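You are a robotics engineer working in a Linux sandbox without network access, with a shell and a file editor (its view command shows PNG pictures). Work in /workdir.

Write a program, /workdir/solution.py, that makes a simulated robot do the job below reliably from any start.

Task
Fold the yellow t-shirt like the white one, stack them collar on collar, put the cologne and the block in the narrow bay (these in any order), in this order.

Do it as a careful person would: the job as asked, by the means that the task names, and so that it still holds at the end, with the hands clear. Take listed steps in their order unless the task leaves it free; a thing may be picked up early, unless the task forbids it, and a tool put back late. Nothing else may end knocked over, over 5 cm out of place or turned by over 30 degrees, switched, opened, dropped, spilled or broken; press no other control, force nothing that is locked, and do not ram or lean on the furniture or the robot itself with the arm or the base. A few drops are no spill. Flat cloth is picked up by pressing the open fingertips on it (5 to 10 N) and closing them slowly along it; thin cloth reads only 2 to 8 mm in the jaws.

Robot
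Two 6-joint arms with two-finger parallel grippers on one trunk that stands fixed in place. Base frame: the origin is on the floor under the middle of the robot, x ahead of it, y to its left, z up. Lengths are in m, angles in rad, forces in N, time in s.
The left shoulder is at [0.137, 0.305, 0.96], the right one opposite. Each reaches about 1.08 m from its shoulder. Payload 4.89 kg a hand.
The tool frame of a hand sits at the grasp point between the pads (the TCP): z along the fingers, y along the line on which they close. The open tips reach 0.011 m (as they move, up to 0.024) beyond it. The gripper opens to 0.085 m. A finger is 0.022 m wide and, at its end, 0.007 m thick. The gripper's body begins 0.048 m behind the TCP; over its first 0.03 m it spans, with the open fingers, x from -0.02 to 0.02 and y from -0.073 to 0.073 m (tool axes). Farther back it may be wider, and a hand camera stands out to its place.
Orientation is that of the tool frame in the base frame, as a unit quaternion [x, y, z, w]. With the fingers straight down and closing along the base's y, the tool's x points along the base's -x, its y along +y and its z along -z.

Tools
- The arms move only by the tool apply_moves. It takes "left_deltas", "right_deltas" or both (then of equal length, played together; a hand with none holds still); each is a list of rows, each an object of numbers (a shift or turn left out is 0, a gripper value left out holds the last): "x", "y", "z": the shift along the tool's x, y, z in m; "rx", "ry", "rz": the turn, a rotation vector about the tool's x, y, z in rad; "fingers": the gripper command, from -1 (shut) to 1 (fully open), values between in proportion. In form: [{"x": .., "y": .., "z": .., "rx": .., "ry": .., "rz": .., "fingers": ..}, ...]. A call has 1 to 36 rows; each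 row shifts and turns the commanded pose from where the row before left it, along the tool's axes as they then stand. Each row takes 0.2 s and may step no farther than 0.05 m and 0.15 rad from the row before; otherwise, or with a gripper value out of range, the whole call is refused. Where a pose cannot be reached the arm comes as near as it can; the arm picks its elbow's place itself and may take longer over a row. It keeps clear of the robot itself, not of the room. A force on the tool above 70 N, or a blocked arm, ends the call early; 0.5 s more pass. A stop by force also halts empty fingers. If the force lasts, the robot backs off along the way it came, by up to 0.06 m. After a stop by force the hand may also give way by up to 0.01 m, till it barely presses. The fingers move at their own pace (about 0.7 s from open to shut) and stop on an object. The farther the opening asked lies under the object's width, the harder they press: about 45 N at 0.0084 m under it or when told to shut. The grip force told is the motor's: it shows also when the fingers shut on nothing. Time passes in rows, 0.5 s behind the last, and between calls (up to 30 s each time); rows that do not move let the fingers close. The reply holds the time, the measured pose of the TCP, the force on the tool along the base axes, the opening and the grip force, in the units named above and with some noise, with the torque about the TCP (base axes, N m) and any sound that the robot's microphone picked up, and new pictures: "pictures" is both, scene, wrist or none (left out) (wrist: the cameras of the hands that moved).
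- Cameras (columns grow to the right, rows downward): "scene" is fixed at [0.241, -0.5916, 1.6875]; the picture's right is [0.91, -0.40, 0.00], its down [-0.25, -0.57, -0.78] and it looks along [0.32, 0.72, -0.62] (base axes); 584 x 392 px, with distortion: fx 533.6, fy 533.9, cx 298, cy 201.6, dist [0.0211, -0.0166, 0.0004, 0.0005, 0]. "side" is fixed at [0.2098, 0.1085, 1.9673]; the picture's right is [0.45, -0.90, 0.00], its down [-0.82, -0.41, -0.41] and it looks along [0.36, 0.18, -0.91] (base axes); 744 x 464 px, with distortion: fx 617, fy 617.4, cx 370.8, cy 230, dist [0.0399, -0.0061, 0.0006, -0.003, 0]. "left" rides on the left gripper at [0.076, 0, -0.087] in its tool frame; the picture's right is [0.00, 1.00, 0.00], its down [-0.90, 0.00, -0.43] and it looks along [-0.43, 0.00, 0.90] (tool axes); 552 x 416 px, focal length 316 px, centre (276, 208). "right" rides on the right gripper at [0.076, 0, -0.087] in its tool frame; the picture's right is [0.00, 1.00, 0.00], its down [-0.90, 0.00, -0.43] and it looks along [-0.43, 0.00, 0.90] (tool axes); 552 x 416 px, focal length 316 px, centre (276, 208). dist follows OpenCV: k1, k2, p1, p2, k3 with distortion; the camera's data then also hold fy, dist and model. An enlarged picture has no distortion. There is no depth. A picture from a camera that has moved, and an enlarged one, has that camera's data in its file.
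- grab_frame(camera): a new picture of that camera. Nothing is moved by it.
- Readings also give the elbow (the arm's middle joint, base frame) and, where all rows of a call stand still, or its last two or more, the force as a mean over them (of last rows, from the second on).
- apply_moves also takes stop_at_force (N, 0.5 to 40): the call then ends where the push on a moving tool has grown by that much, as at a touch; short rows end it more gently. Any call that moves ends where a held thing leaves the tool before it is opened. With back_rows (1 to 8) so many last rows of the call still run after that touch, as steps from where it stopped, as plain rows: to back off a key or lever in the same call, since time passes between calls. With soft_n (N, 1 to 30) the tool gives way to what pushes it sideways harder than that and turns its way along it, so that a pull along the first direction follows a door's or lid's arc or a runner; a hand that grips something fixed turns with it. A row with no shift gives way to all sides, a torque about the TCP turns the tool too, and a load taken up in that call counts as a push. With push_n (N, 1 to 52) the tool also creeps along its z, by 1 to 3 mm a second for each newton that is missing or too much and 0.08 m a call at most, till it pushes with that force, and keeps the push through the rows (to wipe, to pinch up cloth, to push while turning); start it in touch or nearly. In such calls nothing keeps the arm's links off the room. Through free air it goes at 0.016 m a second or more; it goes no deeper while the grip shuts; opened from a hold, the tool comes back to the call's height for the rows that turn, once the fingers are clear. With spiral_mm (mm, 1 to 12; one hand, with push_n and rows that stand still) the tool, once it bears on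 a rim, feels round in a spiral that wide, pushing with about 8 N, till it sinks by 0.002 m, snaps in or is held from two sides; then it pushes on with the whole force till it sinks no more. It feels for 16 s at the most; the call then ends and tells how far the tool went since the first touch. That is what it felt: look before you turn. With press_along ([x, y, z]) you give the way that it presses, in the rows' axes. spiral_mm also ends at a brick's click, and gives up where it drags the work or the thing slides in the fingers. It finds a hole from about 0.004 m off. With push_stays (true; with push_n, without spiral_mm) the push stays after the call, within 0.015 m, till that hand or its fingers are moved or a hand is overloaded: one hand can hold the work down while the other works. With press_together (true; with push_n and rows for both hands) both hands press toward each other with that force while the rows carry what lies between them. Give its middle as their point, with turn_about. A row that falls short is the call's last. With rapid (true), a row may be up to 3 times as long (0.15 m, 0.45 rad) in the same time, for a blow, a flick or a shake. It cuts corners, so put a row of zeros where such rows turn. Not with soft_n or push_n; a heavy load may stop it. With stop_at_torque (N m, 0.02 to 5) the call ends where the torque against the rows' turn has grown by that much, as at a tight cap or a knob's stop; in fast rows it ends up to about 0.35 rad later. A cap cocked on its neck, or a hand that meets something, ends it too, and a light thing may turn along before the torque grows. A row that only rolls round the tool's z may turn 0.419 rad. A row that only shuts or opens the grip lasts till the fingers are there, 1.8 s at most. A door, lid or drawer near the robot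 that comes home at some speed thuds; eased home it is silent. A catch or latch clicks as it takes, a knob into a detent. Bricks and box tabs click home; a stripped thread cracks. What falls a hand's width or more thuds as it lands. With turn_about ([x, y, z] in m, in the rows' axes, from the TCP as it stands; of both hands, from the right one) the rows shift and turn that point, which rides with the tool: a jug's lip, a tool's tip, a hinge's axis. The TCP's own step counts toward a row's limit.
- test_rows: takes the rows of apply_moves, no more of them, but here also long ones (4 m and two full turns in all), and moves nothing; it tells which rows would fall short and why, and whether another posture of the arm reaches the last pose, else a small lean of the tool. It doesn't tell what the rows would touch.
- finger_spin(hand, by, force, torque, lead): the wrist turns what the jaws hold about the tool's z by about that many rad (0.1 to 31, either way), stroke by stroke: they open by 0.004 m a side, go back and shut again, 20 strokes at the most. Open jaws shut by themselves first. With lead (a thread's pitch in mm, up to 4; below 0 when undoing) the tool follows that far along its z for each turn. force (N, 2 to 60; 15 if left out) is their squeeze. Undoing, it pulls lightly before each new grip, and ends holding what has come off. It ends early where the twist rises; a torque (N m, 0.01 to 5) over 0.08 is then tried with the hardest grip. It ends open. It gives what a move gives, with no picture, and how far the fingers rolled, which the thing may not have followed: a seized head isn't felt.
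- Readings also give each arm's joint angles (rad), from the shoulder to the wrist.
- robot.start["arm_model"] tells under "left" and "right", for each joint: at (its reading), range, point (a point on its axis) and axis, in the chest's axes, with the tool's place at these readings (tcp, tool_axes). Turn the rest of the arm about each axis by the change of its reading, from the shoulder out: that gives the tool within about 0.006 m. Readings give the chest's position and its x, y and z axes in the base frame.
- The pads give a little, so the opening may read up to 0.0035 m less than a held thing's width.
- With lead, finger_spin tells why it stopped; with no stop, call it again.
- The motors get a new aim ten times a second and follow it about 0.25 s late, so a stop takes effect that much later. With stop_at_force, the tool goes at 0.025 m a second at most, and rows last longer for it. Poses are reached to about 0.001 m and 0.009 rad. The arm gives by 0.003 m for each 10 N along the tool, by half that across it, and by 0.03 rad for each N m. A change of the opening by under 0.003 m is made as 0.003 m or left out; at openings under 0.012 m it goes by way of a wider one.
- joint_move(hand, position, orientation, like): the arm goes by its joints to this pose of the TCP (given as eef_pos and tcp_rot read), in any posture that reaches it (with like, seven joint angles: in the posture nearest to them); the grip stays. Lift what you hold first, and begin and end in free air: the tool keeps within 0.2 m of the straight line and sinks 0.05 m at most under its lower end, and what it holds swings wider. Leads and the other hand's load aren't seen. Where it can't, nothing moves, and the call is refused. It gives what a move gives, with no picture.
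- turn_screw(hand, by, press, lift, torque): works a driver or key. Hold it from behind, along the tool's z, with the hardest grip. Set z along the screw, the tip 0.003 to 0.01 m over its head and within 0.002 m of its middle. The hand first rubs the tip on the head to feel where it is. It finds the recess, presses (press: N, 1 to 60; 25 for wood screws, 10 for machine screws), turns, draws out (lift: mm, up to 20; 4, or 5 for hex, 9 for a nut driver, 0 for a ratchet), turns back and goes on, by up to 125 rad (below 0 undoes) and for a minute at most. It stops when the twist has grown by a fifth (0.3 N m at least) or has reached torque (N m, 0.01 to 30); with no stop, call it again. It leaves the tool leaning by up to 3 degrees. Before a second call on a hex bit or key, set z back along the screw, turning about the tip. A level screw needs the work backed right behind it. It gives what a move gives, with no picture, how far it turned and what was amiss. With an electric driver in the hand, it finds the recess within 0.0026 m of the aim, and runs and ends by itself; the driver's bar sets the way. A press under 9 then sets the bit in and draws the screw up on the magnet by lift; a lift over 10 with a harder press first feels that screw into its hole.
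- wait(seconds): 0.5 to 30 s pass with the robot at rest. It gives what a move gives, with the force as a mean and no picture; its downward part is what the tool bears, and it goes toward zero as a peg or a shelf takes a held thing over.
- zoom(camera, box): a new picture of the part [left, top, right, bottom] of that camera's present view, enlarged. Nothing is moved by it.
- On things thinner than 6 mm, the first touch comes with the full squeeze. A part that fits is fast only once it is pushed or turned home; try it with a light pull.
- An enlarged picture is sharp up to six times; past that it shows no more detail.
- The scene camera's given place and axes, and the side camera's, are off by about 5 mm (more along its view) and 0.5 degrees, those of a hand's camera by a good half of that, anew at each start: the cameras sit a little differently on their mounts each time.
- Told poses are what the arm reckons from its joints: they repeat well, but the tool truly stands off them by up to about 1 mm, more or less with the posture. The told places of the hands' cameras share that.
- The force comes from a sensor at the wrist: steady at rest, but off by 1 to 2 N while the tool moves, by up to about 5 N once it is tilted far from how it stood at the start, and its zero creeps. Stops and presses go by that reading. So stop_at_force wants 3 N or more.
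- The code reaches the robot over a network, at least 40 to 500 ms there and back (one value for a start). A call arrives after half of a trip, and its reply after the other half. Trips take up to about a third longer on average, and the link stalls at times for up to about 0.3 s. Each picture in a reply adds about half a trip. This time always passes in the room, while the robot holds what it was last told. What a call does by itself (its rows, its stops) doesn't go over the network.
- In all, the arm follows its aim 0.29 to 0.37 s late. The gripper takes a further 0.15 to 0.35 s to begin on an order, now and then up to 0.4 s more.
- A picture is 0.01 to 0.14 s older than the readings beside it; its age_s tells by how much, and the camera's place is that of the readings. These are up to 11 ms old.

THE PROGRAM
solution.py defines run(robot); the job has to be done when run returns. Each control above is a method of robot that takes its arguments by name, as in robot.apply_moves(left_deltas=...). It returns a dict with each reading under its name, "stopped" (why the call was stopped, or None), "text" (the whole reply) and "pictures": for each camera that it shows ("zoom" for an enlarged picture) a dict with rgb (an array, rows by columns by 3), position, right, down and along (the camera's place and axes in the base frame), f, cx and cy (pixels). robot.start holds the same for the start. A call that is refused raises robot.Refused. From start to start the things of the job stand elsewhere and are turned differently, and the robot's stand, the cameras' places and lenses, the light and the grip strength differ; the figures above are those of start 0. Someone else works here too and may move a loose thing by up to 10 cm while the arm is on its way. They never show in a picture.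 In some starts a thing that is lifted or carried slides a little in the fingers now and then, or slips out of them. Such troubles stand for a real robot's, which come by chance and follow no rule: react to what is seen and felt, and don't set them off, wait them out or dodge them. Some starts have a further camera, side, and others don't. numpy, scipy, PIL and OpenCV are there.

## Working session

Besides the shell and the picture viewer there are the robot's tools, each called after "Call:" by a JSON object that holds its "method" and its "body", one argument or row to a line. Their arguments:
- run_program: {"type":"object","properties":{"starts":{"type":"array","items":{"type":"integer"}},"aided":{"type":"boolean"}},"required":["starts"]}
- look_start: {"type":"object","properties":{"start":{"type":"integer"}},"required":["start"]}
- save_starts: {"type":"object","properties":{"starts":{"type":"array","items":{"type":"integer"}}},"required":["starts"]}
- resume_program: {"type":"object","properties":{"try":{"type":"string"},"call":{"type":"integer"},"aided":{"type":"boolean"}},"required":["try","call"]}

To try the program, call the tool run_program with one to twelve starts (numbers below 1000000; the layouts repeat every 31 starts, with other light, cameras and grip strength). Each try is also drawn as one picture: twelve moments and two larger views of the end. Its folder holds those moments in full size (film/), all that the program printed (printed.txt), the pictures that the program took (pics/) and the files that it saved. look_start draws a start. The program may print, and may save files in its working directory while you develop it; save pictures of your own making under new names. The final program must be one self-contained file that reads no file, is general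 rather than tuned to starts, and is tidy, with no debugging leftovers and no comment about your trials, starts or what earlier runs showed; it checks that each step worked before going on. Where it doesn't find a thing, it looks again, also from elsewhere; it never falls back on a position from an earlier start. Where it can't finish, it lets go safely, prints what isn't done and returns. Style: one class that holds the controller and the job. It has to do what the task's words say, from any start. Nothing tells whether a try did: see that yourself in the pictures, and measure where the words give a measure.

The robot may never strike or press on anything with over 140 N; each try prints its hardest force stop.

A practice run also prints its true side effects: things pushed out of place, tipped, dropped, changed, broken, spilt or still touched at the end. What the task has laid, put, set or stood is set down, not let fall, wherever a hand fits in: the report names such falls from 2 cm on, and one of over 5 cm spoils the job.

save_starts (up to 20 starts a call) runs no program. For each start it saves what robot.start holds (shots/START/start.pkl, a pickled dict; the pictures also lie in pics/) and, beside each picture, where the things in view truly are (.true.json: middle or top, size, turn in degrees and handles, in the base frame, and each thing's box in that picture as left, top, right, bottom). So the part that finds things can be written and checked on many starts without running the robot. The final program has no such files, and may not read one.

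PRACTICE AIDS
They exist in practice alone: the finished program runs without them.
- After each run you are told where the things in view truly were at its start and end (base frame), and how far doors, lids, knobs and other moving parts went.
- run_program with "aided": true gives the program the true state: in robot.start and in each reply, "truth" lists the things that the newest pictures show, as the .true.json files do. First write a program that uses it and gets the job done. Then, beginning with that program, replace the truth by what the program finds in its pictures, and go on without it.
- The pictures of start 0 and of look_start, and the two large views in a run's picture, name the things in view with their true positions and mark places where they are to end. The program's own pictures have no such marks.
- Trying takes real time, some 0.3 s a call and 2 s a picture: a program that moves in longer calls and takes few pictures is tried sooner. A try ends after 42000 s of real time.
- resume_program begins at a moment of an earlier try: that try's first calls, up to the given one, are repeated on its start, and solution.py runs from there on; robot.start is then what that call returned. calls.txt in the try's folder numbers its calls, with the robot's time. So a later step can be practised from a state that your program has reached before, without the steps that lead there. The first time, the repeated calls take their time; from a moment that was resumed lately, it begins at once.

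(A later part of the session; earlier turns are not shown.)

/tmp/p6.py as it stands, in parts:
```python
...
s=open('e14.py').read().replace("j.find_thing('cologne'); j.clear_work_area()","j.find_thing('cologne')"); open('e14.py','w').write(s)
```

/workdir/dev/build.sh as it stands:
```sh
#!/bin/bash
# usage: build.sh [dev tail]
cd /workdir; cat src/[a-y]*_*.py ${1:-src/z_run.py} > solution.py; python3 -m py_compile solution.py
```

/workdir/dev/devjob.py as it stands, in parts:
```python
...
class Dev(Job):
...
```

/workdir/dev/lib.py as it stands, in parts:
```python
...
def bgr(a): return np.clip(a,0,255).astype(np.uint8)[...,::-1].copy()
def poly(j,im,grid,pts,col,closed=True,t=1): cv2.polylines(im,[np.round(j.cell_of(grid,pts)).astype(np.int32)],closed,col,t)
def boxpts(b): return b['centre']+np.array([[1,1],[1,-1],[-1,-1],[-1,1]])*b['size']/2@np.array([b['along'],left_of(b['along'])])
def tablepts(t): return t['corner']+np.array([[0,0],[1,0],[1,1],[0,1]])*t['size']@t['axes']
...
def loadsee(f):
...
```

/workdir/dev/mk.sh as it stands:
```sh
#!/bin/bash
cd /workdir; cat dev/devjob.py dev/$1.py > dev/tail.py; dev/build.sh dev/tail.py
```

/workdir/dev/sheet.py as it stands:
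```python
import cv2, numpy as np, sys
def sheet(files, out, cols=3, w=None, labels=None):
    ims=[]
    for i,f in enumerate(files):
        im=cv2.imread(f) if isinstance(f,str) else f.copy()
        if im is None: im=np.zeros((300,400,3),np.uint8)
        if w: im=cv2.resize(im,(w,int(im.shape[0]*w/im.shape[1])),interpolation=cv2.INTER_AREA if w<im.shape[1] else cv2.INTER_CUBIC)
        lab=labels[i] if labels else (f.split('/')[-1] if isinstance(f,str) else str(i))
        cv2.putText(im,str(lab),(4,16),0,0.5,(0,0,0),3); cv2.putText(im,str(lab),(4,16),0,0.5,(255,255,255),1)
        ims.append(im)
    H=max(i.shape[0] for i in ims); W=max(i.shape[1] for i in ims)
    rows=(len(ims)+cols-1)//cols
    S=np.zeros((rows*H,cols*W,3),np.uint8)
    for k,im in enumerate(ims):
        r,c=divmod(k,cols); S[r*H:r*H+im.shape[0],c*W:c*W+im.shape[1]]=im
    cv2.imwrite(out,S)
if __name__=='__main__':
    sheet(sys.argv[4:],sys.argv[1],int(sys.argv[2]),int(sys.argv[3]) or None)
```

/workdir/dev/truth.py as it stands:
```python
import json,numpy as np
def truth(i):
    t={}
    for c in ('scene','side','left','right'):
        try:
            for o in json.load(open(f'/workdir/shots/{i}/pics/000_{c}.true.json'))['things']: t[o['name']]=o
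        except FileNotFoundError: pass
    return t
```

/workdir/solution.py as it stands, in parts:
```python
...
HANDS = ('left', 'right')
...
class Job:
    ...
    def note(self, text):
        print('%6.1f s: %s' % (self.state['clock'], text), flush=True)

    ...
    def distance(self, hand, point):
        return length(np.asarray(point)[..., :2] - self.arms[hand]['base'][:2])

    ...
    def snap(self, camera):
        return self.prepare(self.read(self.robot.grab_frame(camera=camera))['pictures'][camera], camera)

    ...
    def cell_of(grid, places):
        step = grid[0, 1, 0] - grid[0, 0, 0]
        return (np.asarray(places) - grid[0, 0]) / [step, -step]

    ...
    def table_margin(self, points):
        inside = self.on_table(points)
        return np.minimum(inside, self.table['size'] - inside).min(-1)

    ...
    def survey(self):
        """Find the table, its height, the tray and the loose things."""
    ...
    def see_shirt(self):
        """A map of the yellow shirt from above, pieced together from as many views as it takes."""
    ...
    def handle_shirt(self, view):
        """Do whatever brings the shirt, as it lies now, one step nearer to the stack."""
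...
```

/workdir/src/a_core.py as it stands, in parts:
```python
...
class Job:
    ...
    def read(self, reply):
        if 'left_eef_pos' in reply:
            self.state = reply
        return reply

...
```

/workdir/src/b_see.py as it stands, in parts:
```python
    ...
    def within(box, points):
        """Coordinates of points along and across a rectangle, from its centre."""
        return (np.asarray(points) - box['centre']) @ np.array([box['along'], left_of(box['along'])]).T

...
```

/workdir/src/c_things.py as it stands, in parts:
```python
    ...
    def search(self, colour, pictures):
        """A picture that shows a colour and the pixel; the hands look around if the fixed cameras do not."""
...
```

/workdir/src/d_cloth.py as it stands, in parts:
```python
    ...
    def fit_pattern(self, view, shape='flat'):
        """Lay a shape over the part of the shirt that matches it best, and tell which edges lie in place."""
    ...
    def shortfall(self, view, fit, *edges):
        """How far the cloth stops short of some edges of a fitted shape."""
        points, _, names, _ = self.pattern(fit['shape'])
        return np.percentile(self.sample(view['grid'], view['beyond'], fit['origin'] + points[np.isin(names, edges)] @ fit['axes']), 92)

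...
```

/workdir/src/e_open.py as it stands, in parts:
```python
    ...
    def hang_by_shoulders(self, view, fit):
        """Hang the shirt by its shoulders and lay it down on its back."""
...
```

View /workdir/view/a.png

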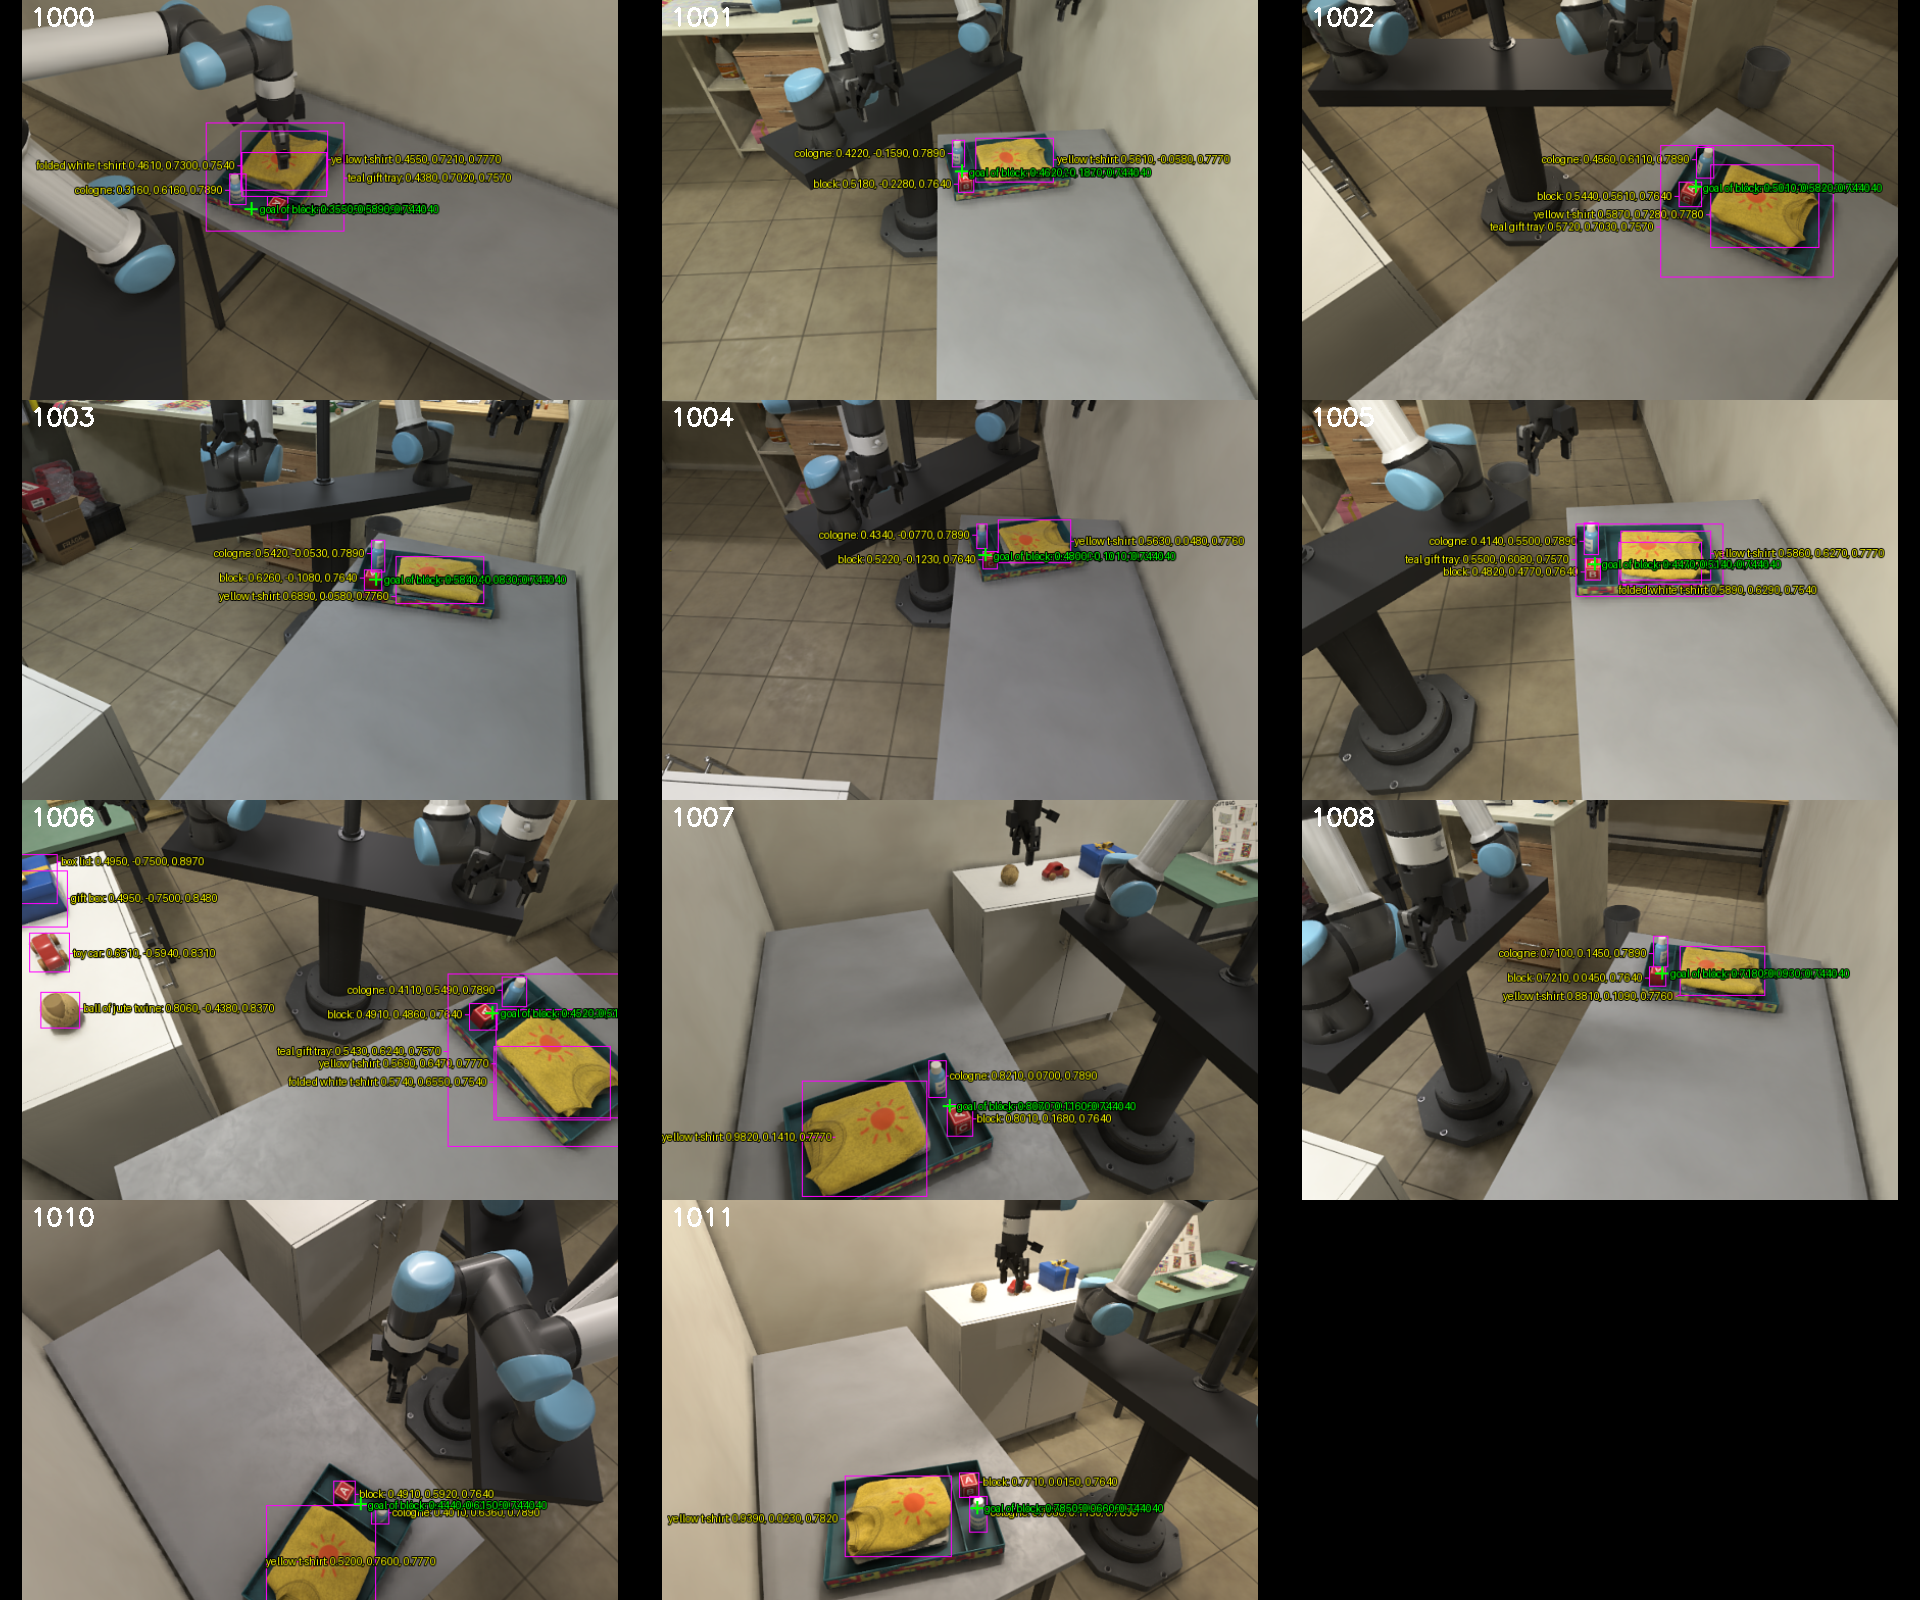

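```bash
cd /workdir; cat dev/e12.py | head -30; cat > dev/e17.py <<'E'
class R(Dev):
    def drag(s,place,goal,*a,**k):
        s.note('  drag %s -> %s margins %.3f %.3f'%(place,goal,s.table_margin(place),s.table_margin(goal))); Dev.drag(s,place,goal,*a,**k); s.snap('scene')
    def bring_within_reach(s,view,places,reach=0.99):
        s.note('  places %s dist %s min margin %.3f'%(places,[s.distance(h,p) for h,p in places.items()],s.table_margin(view['outline']).min())); Dev.bring_within_reach(s,view,places,reach)
def run(robot):
    j=R(robot)
    try:
        j.state=dict(j.state,pictures={'scene':robot.grab_frame(camera='scene')['pictures']['scene']})
        j.survey(); j.holds=['corners']; j.moves=8
        for j.moves in (8,9,10):
            v=j.see_shirt()
            if j.moves<10: j.handle_shirt(v)
    except Exception: j.note(traceback.format_exc())
E
cp solution.py final_v1.py; dev/mk.sh e17
```

```text
def run(robot):
    j=Dev(robot); v=j.restore('015_start6/see07'); j.fixed=pickle.load(open('/workdir/shots/6/start.pkl','rb'))['pictures']
    F=j.fit_pattern(v,(1,-1)); j.note('score %.2f'%F['score'])
    j.film=(5,1,3,4)
    try: j.note('stack %s'%j.stack(v,F))
    except Slipped: j.note('slipped')
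    j.see_shirt(); j.shot('end',at_height(j.pile['centre'],j.z+0.04),0.2)
```

Call:
{"method": "resume_program", "body": {
  "try": "024_start1009",
  "call": 187,
  "aided": true
}}

```text
start 1009: the program ran to its end; ended at 618 s after 64 calls; force stops 0; side effects: none; picture: runs/025_start1009/film.png
truly, at the start (base frame, m): yellow t-shirt middle [0.729, 0.511, 0.766], its own corners (two of the hem, then the upper outer ends) [[0.747, 0.519, 0.741], [0.682, 0.536, 0.741], [0.641, 0.545, 0.745], [0.828, 0.507, 0.741]], the middle of its top edge [0.647, 0.592, 0.741], 24% lying open; cologne middle [0.85, 0.201, 0.785], turned 54.0 degrees; narrow bay top [0.495, 0.654, 0.744], turned 59.0 degrees; block middle [0.883, 0.293, 0.76], turned 105.0 degrees; toy car middle [0.58, -0.523, 0.831], turned -126.0 degrees; box lid middle [0.424, -0.679, 0.897], turned -135.0 degrees; gift box middle [0.424, -0.679, 0.848], turned -135.0 degrees; ball of jute twine middle [0.735, -0.368, 0.837], turned -117.0 degrees
truly, at the end (base frame, m): yellow t-shirt middle [0.875, 0.343, 0.748], its own corners (two of the hem, then the upper outer ends) [[0.906, 0.131, 0.763], [1.05, 0.33, 0.763], [0.895, 0.543, 0.756], [0.729, 0.259, 0.741]], the middle of its top edge [0.731, 0.477, 0.742], 70% lying open; cologne middle [0.252, 0.733, 0.785], turned 134.0 degrees; narrow bay top [0.494, 0.649, 0.744], turned 58.0 degrees; block middle [0.893, 0.774, 0.76], turned 119.0 degrees; toy car middle [0.58, -0.523, 0.831], turned -126.0 degrees; box lid middle [0.424, -0.679, 0.897], turned -135.0 degrees; gift box middle [0.424, -0.679, 0.848], turned -135.0 degrees; ball of jute twine middle [0.735, -0.368, 0.837], turned -117.0 degrees
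```

```bash
cd /workdir; cp final_v1.py solution.py; cat runs/025_start1009/log.txt | cut -c1-250; cd dev; cat > t_tab.py <<'E'
from lib import *
ims=[];labs=[]
for a in sys.argv[3:]:
    j,v,d=loadsee('/workdir/runs/'+a+'.pkl'); im=bgr(v['rgb']); g=v['grid']
    poly(j,im,g,tablepts(j.table),(0,0,255),t=2); poly(j,im,g,boxpts(j.tray),(255,0,0),t=2); poly(j,im,g,v['outline'],(0,255,0))
    for h in HANDS: cv2.circle(im,tuple(int(x) for x in j.cell_of(g,j.arms[h]['base'][:2])),990,(255,255,255),1)
    ims.append(cv2.resize(im,(int(sys.argv[1]),)*2)); labs.append(a)
sheet(ims,'/workdir/view/a.png',int(sys.argv[2]),labels=labs)
E
python3 t_tab.py 560 3 025_start1009/see0{1,2,3}
```

```text
  488|   0 TEXT taken
  503|  14 the table is 0.740 m high
  517|  27   cologne at [0.25  0.728]  q0.77 err [-0.002 -0.005] tilt 0
  533|  41   block at [0.89 0.77]  q0.91 err [-0.003 -0.004] tilt 0
  538|  49   see01 area 0.1008 (0.69, 0.771) call 33
  538|  49   fit flat 0.34 -
  538|  49 hanging the shirt by its hem
  552| 153   pinch l z2 t0.0 w4 F2 r z7 t0.5 w4 F1
  558| 245 the shirt hangs 0.27 m wide
  577| 381   see02 area 0.0985 (0.66, 0.779) call 48
  577| 381   fit flat 0.27 u
  577| 381 hanging the shirt by its hem
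  591| 526   pinch l z9 t0.5 w4 F2 r z5 t0.4 w4 F2
  597| 637 the shirt hangs 0.26 m wide
  617| 804   see03 area 0.1044 (0.7, 0.773) call 63
```

View /workdir/view/a.png

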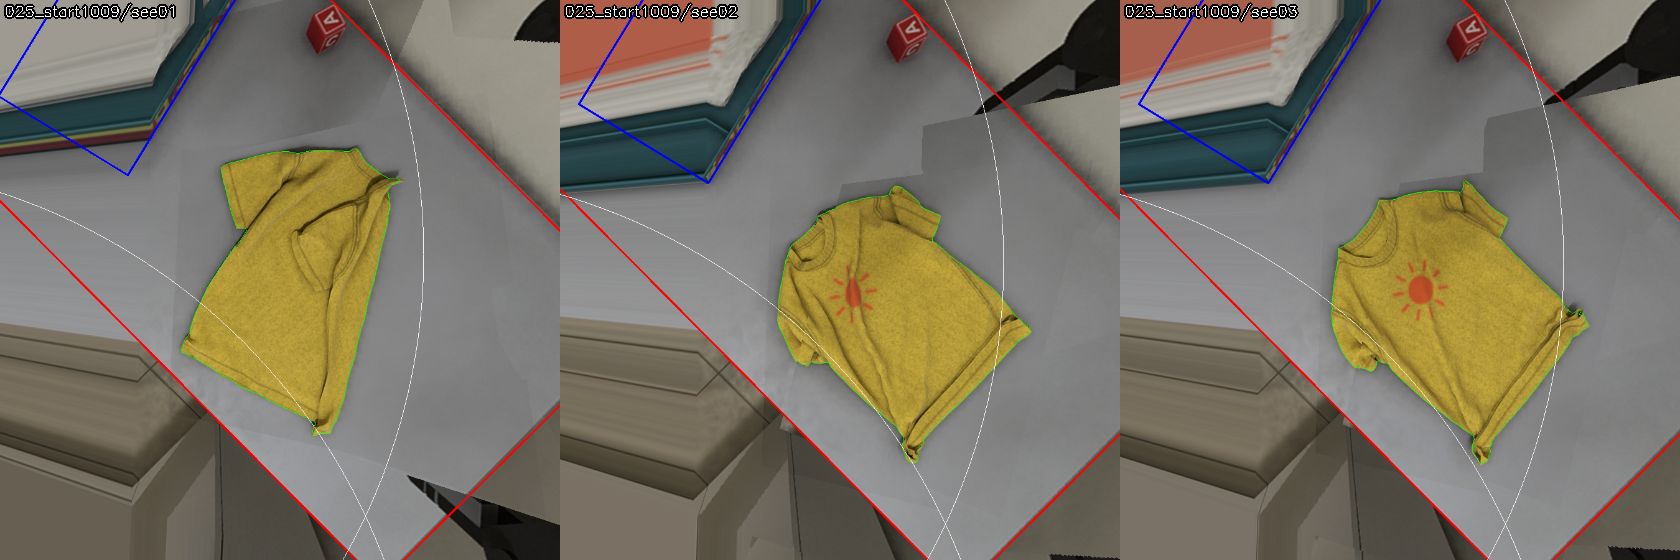

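```bash
cd /workdir/dev; cat > t_pull.py <<'E'
from lib import *
j,v,d=loadsee('/workdir/runs/025_start1009/see01.pkl'); j.note=print; j.shirt_outline=v['outline'][::4]
im=bgr(v['rgb']); g=v['grid']; poly(j,im,g,tablepts(j.table),(0,0,255),t=2)
cell=lambda p:tuple(int(x) for x in j.cell_of(g,p))
def drag(p,q,*a,**k): print('drag',p,q,j.table_margin(q)); cv2.arrowedLine(im,cell(p),cell(q),(255,0,0),2); poly(j,im,g,v['outline']+q-p,(255,255,0))
j.drag=drag; j.spread=lambda *a,**k:print('spread')
fit=j.fit_pattern(v); print(fit['score'],j.shortfall(v,fit,'collar','shoulder'),fit['in_place']['hem',1],fit['in_place']['hem',-1])
j.hang_by_shoulders(v,fit)
cv2.imwrite('/workdir/view/a.png',im)
E
python3 t_pull.py; grep -c "pulling the shirt" ../runs/02[2-3]*/log.txt | awk -F: '{s+=$2} END{print s}'
```

```text
0.34240736034208136 0.07024809810140911 1.0 0.6842105263157895
hanging the shirt by its shoulders
pulling the shirt within reach of both hands
drag [0.723 0.357] [0.615 0.249] -0.007693346444722288
16
```

View /workdir/view/a.png

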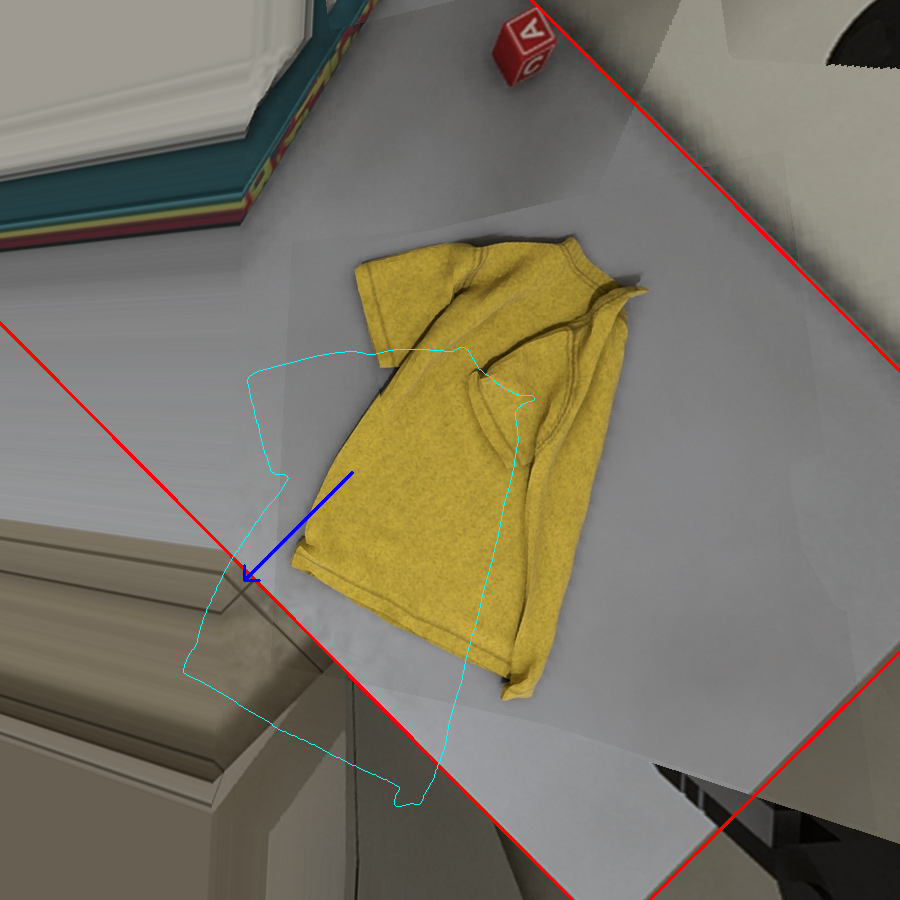

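```bash
cd /workdir/dev; cat > t_side.py <<'E'
from lib import *
import re
rows=[]
for R in sorted(sum((glob.glob('/workdir/runs/'+a+'*') for a in sys.argv[1:]),[])):
    L=open(R+'/log.txt').read().split('\n')
    for i,l in enumerate(L):
        if 'folded:' in l:
            see=[re.search(r'see\d+',x).group(0) for x in L[:i] if '  see' in x][-1]
            o,s=map(int,re.search(r'order (\S+) side (\S+)',[x for x in L[:i] if '  order' in x][-1]).groups())
            j,v,d=loadsee(R+'/'+see+'.pkl')
            if v['print'] is None: continue
            P=j.within(j.pile,v['outline'])*[1,s]; sun=j.within(j.pile,v['print'])*[1,s]; h=j.pile['size']/2
            def edge(lo,hi,sg): q=P[(P[:,0]>lo)&(P[:,0]<hi)&(sg*P[:,1]>0.05)]; return np.median(q[:,1])-sg*h[1] if len(q) else np.nan
            T=d['truth']; col=j.within(j.pile,np.array(T['top_middle'][:2]))*[1,s] if T and 'top_middle' in T else None
            r=1000*np.array([*sun,edge(-0.09,-0.05,1),edge(0.02,0.06,1),edge(-0.09,-0.05,-1),edge(0.02,0.06,-1),P[:,0].min()+h[0],P[:,0].max()-h[0]])
            rows.append(r); print(R[14:],see,o,s,np.round(r),col,T and T['top_z'])
print('sun along, across | last edge fold, collar | first edge fold, collar | ends'); print(np.nanmedian(rows,0)); print(T)
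E
python3 t_side.py 022 023
```

```text
022_start33 see10 1 1 [-30. -10. -10.  -5.   3.   2.  -5.   3.] None 0.817
022_start34 see08 -1 -1 [-34.  -3.  -3.  -4.   7.   4.  -3.  -5.] None 0.802
022_start36 see08 -1 -1 [-26.  -8.  -8.  -1.  10.  12.  -1.  11.] None 0.805
022_start38 see07 1 -1 [-35.  -0.  -4.  -6.   7.   1. -11.  -8.] None 0.812
022_start40 see11 1 1 [-33.  -0.  -8.  -6.   5.  -0.   2.   3.] None 0.809
022_start42 see08 1 1 [-29.   4.  -7.  -2.   8.   5. -11.  -1.] None 0.814
022_start43 see09 1 1 [-30.  -4. -19. -12.   2.  -2. -13.   1.] None 0.82
022_start47 see09 -1 -1 [-31.  -2.  -9.  -1.  12.   5.  11.  11.] None 0.806
022_start48 see10 1 -1 [-30.  -8. -12.  -9.   5.   0. -10.  -1.] None 0.807
022_start55 see08 -1 -1 [-22. -10. -20. -13.   2.   1.   6.   5.] None 0.808
023_start63 see07 -1 -1 [-36.  -3.  -8.  -5.   7.   8.  -6.  -4.] None 0.8
023_start63 see08 -1 -1 [-39.  -4.  -5.  -4.   4.   7.  -6.  -4.] None 0.797
023_start63 see17 -1 -1 [-38.   2.  -7.  -8.   4.   5. -33.  -6.] None 0.818
023_start63 see26 -1 -1 [-36.  -4.  -8.  -5.   6.  10. -13.   4.] None 0.805
023_start70 see07 1 -1 [-32.  -4.  -8.  -5.   3.   6.  -6.   4.] None 0.81
023_start70 see08 1 -1 [-32.  -3.  -6.  -1.  -0.   5.  -6.   5.] None 0.804
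023_start70 see18 1 1 [-35.  -8. -10. -10.  12.   9.  -2.  -5.] None 0.819
023_start72 see13 1 1 [-35.  -8.  -6.  -3.  12.   7.  -8.   5.] None 0.807
023_start72 see14 1 1 [-38. -10.  -3.  -1.   8.   7.  -6.   4.] None 0.803
023_start75 see10 -1 -1 [-32.  -9.  -6.  -3.   1.   1.  -6.   4.] None 0.798
023_start75 see11 -1 -1 [-34. -11.  -5.  -2.  -0.  -0.  -6.   4.] None 0.797
023_start77 see11 1 -1 [-28.  13.  -3.  -6.   5.  11. -13. -12.] None 0.812
023_start77 see12 1 -1 [-32.   6.  -4.  -7.  -2.   7. -17. -12.] None 0.809
023_start81 see11 -1 -1 [-33. -11.   0.  -6.   8.   3.   6.  12.] None 0.808
023_start81 see12 -1 -1 [-33. -11.   2.  -1.   6.   3.   7.  10.] None 0.807
023_start82 see15 1 1 [-28. -10. -19.  -7.   1.  -4.  -1.  -2.] None 0.815
023_start82 see16 1 1 [-30.  -8. -16.  -4.  -2.  -3.   0.  -1.] None 0.805
023_start84 see17 1 -1 [-39.  -9.  -7.  -6.  13.  10.  -1.  -4.] None 0.811
023_start84 see18 1 -1 [-39.  -8.  -5.  -2.  13.  10.  -1.  -5.] None 0.803
023_start85 see09 -1 -1 [-37.   1.  52.  -7.  23.  17. -61.  -1.] None 0.811
023_start85 see20 1 1 [-12. -14.  -8. -15.   1.   2. -29.  -5.] None 0.815
023_start88 see08 -1 -1 [-32.  -0.  -9.  -4.  10.  -1.   2.  -3.] None 0.806
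023_start88 see09 -1 -1 [-34.  -1. -10.  -2.   4.  -2.   1.  -4.] None 0.799
023_start90 see07 1 -1 [-20.  -3. -16.  -4.   6.  -1.  14.  23.] None 0.801
023_start90 see08 1 -1 [-22.  -5. -16.  -2.   2.  -3.  13.  22.] None 0.801
sun along, across | last edge fold, collar | first edge fold, collar | ends
[-32.48   -4.271  -7.711  -4.866   5.41    3.943  -5.579  -0.784]
{'name': 'yellow t-shirt', 'centre': [0.953, 0.176, 0.777], 'corners': [[1.05, 0.278, 0.77], [0.843, 0.238, 0.783], [0.864, 0.079, 0.779], [1.058, 0.098, 0.783]], 'top_z': 0.801, 'own_corners': [[1.057, 0.201, 0.775], [1.034, 0.178, 0.766], [0.974, 0.207, 0.778], [0.978, 0.144, 0.766]], 'lies_open': 0.27, 'neck': [1.063, 0.207, 0.78]}
```

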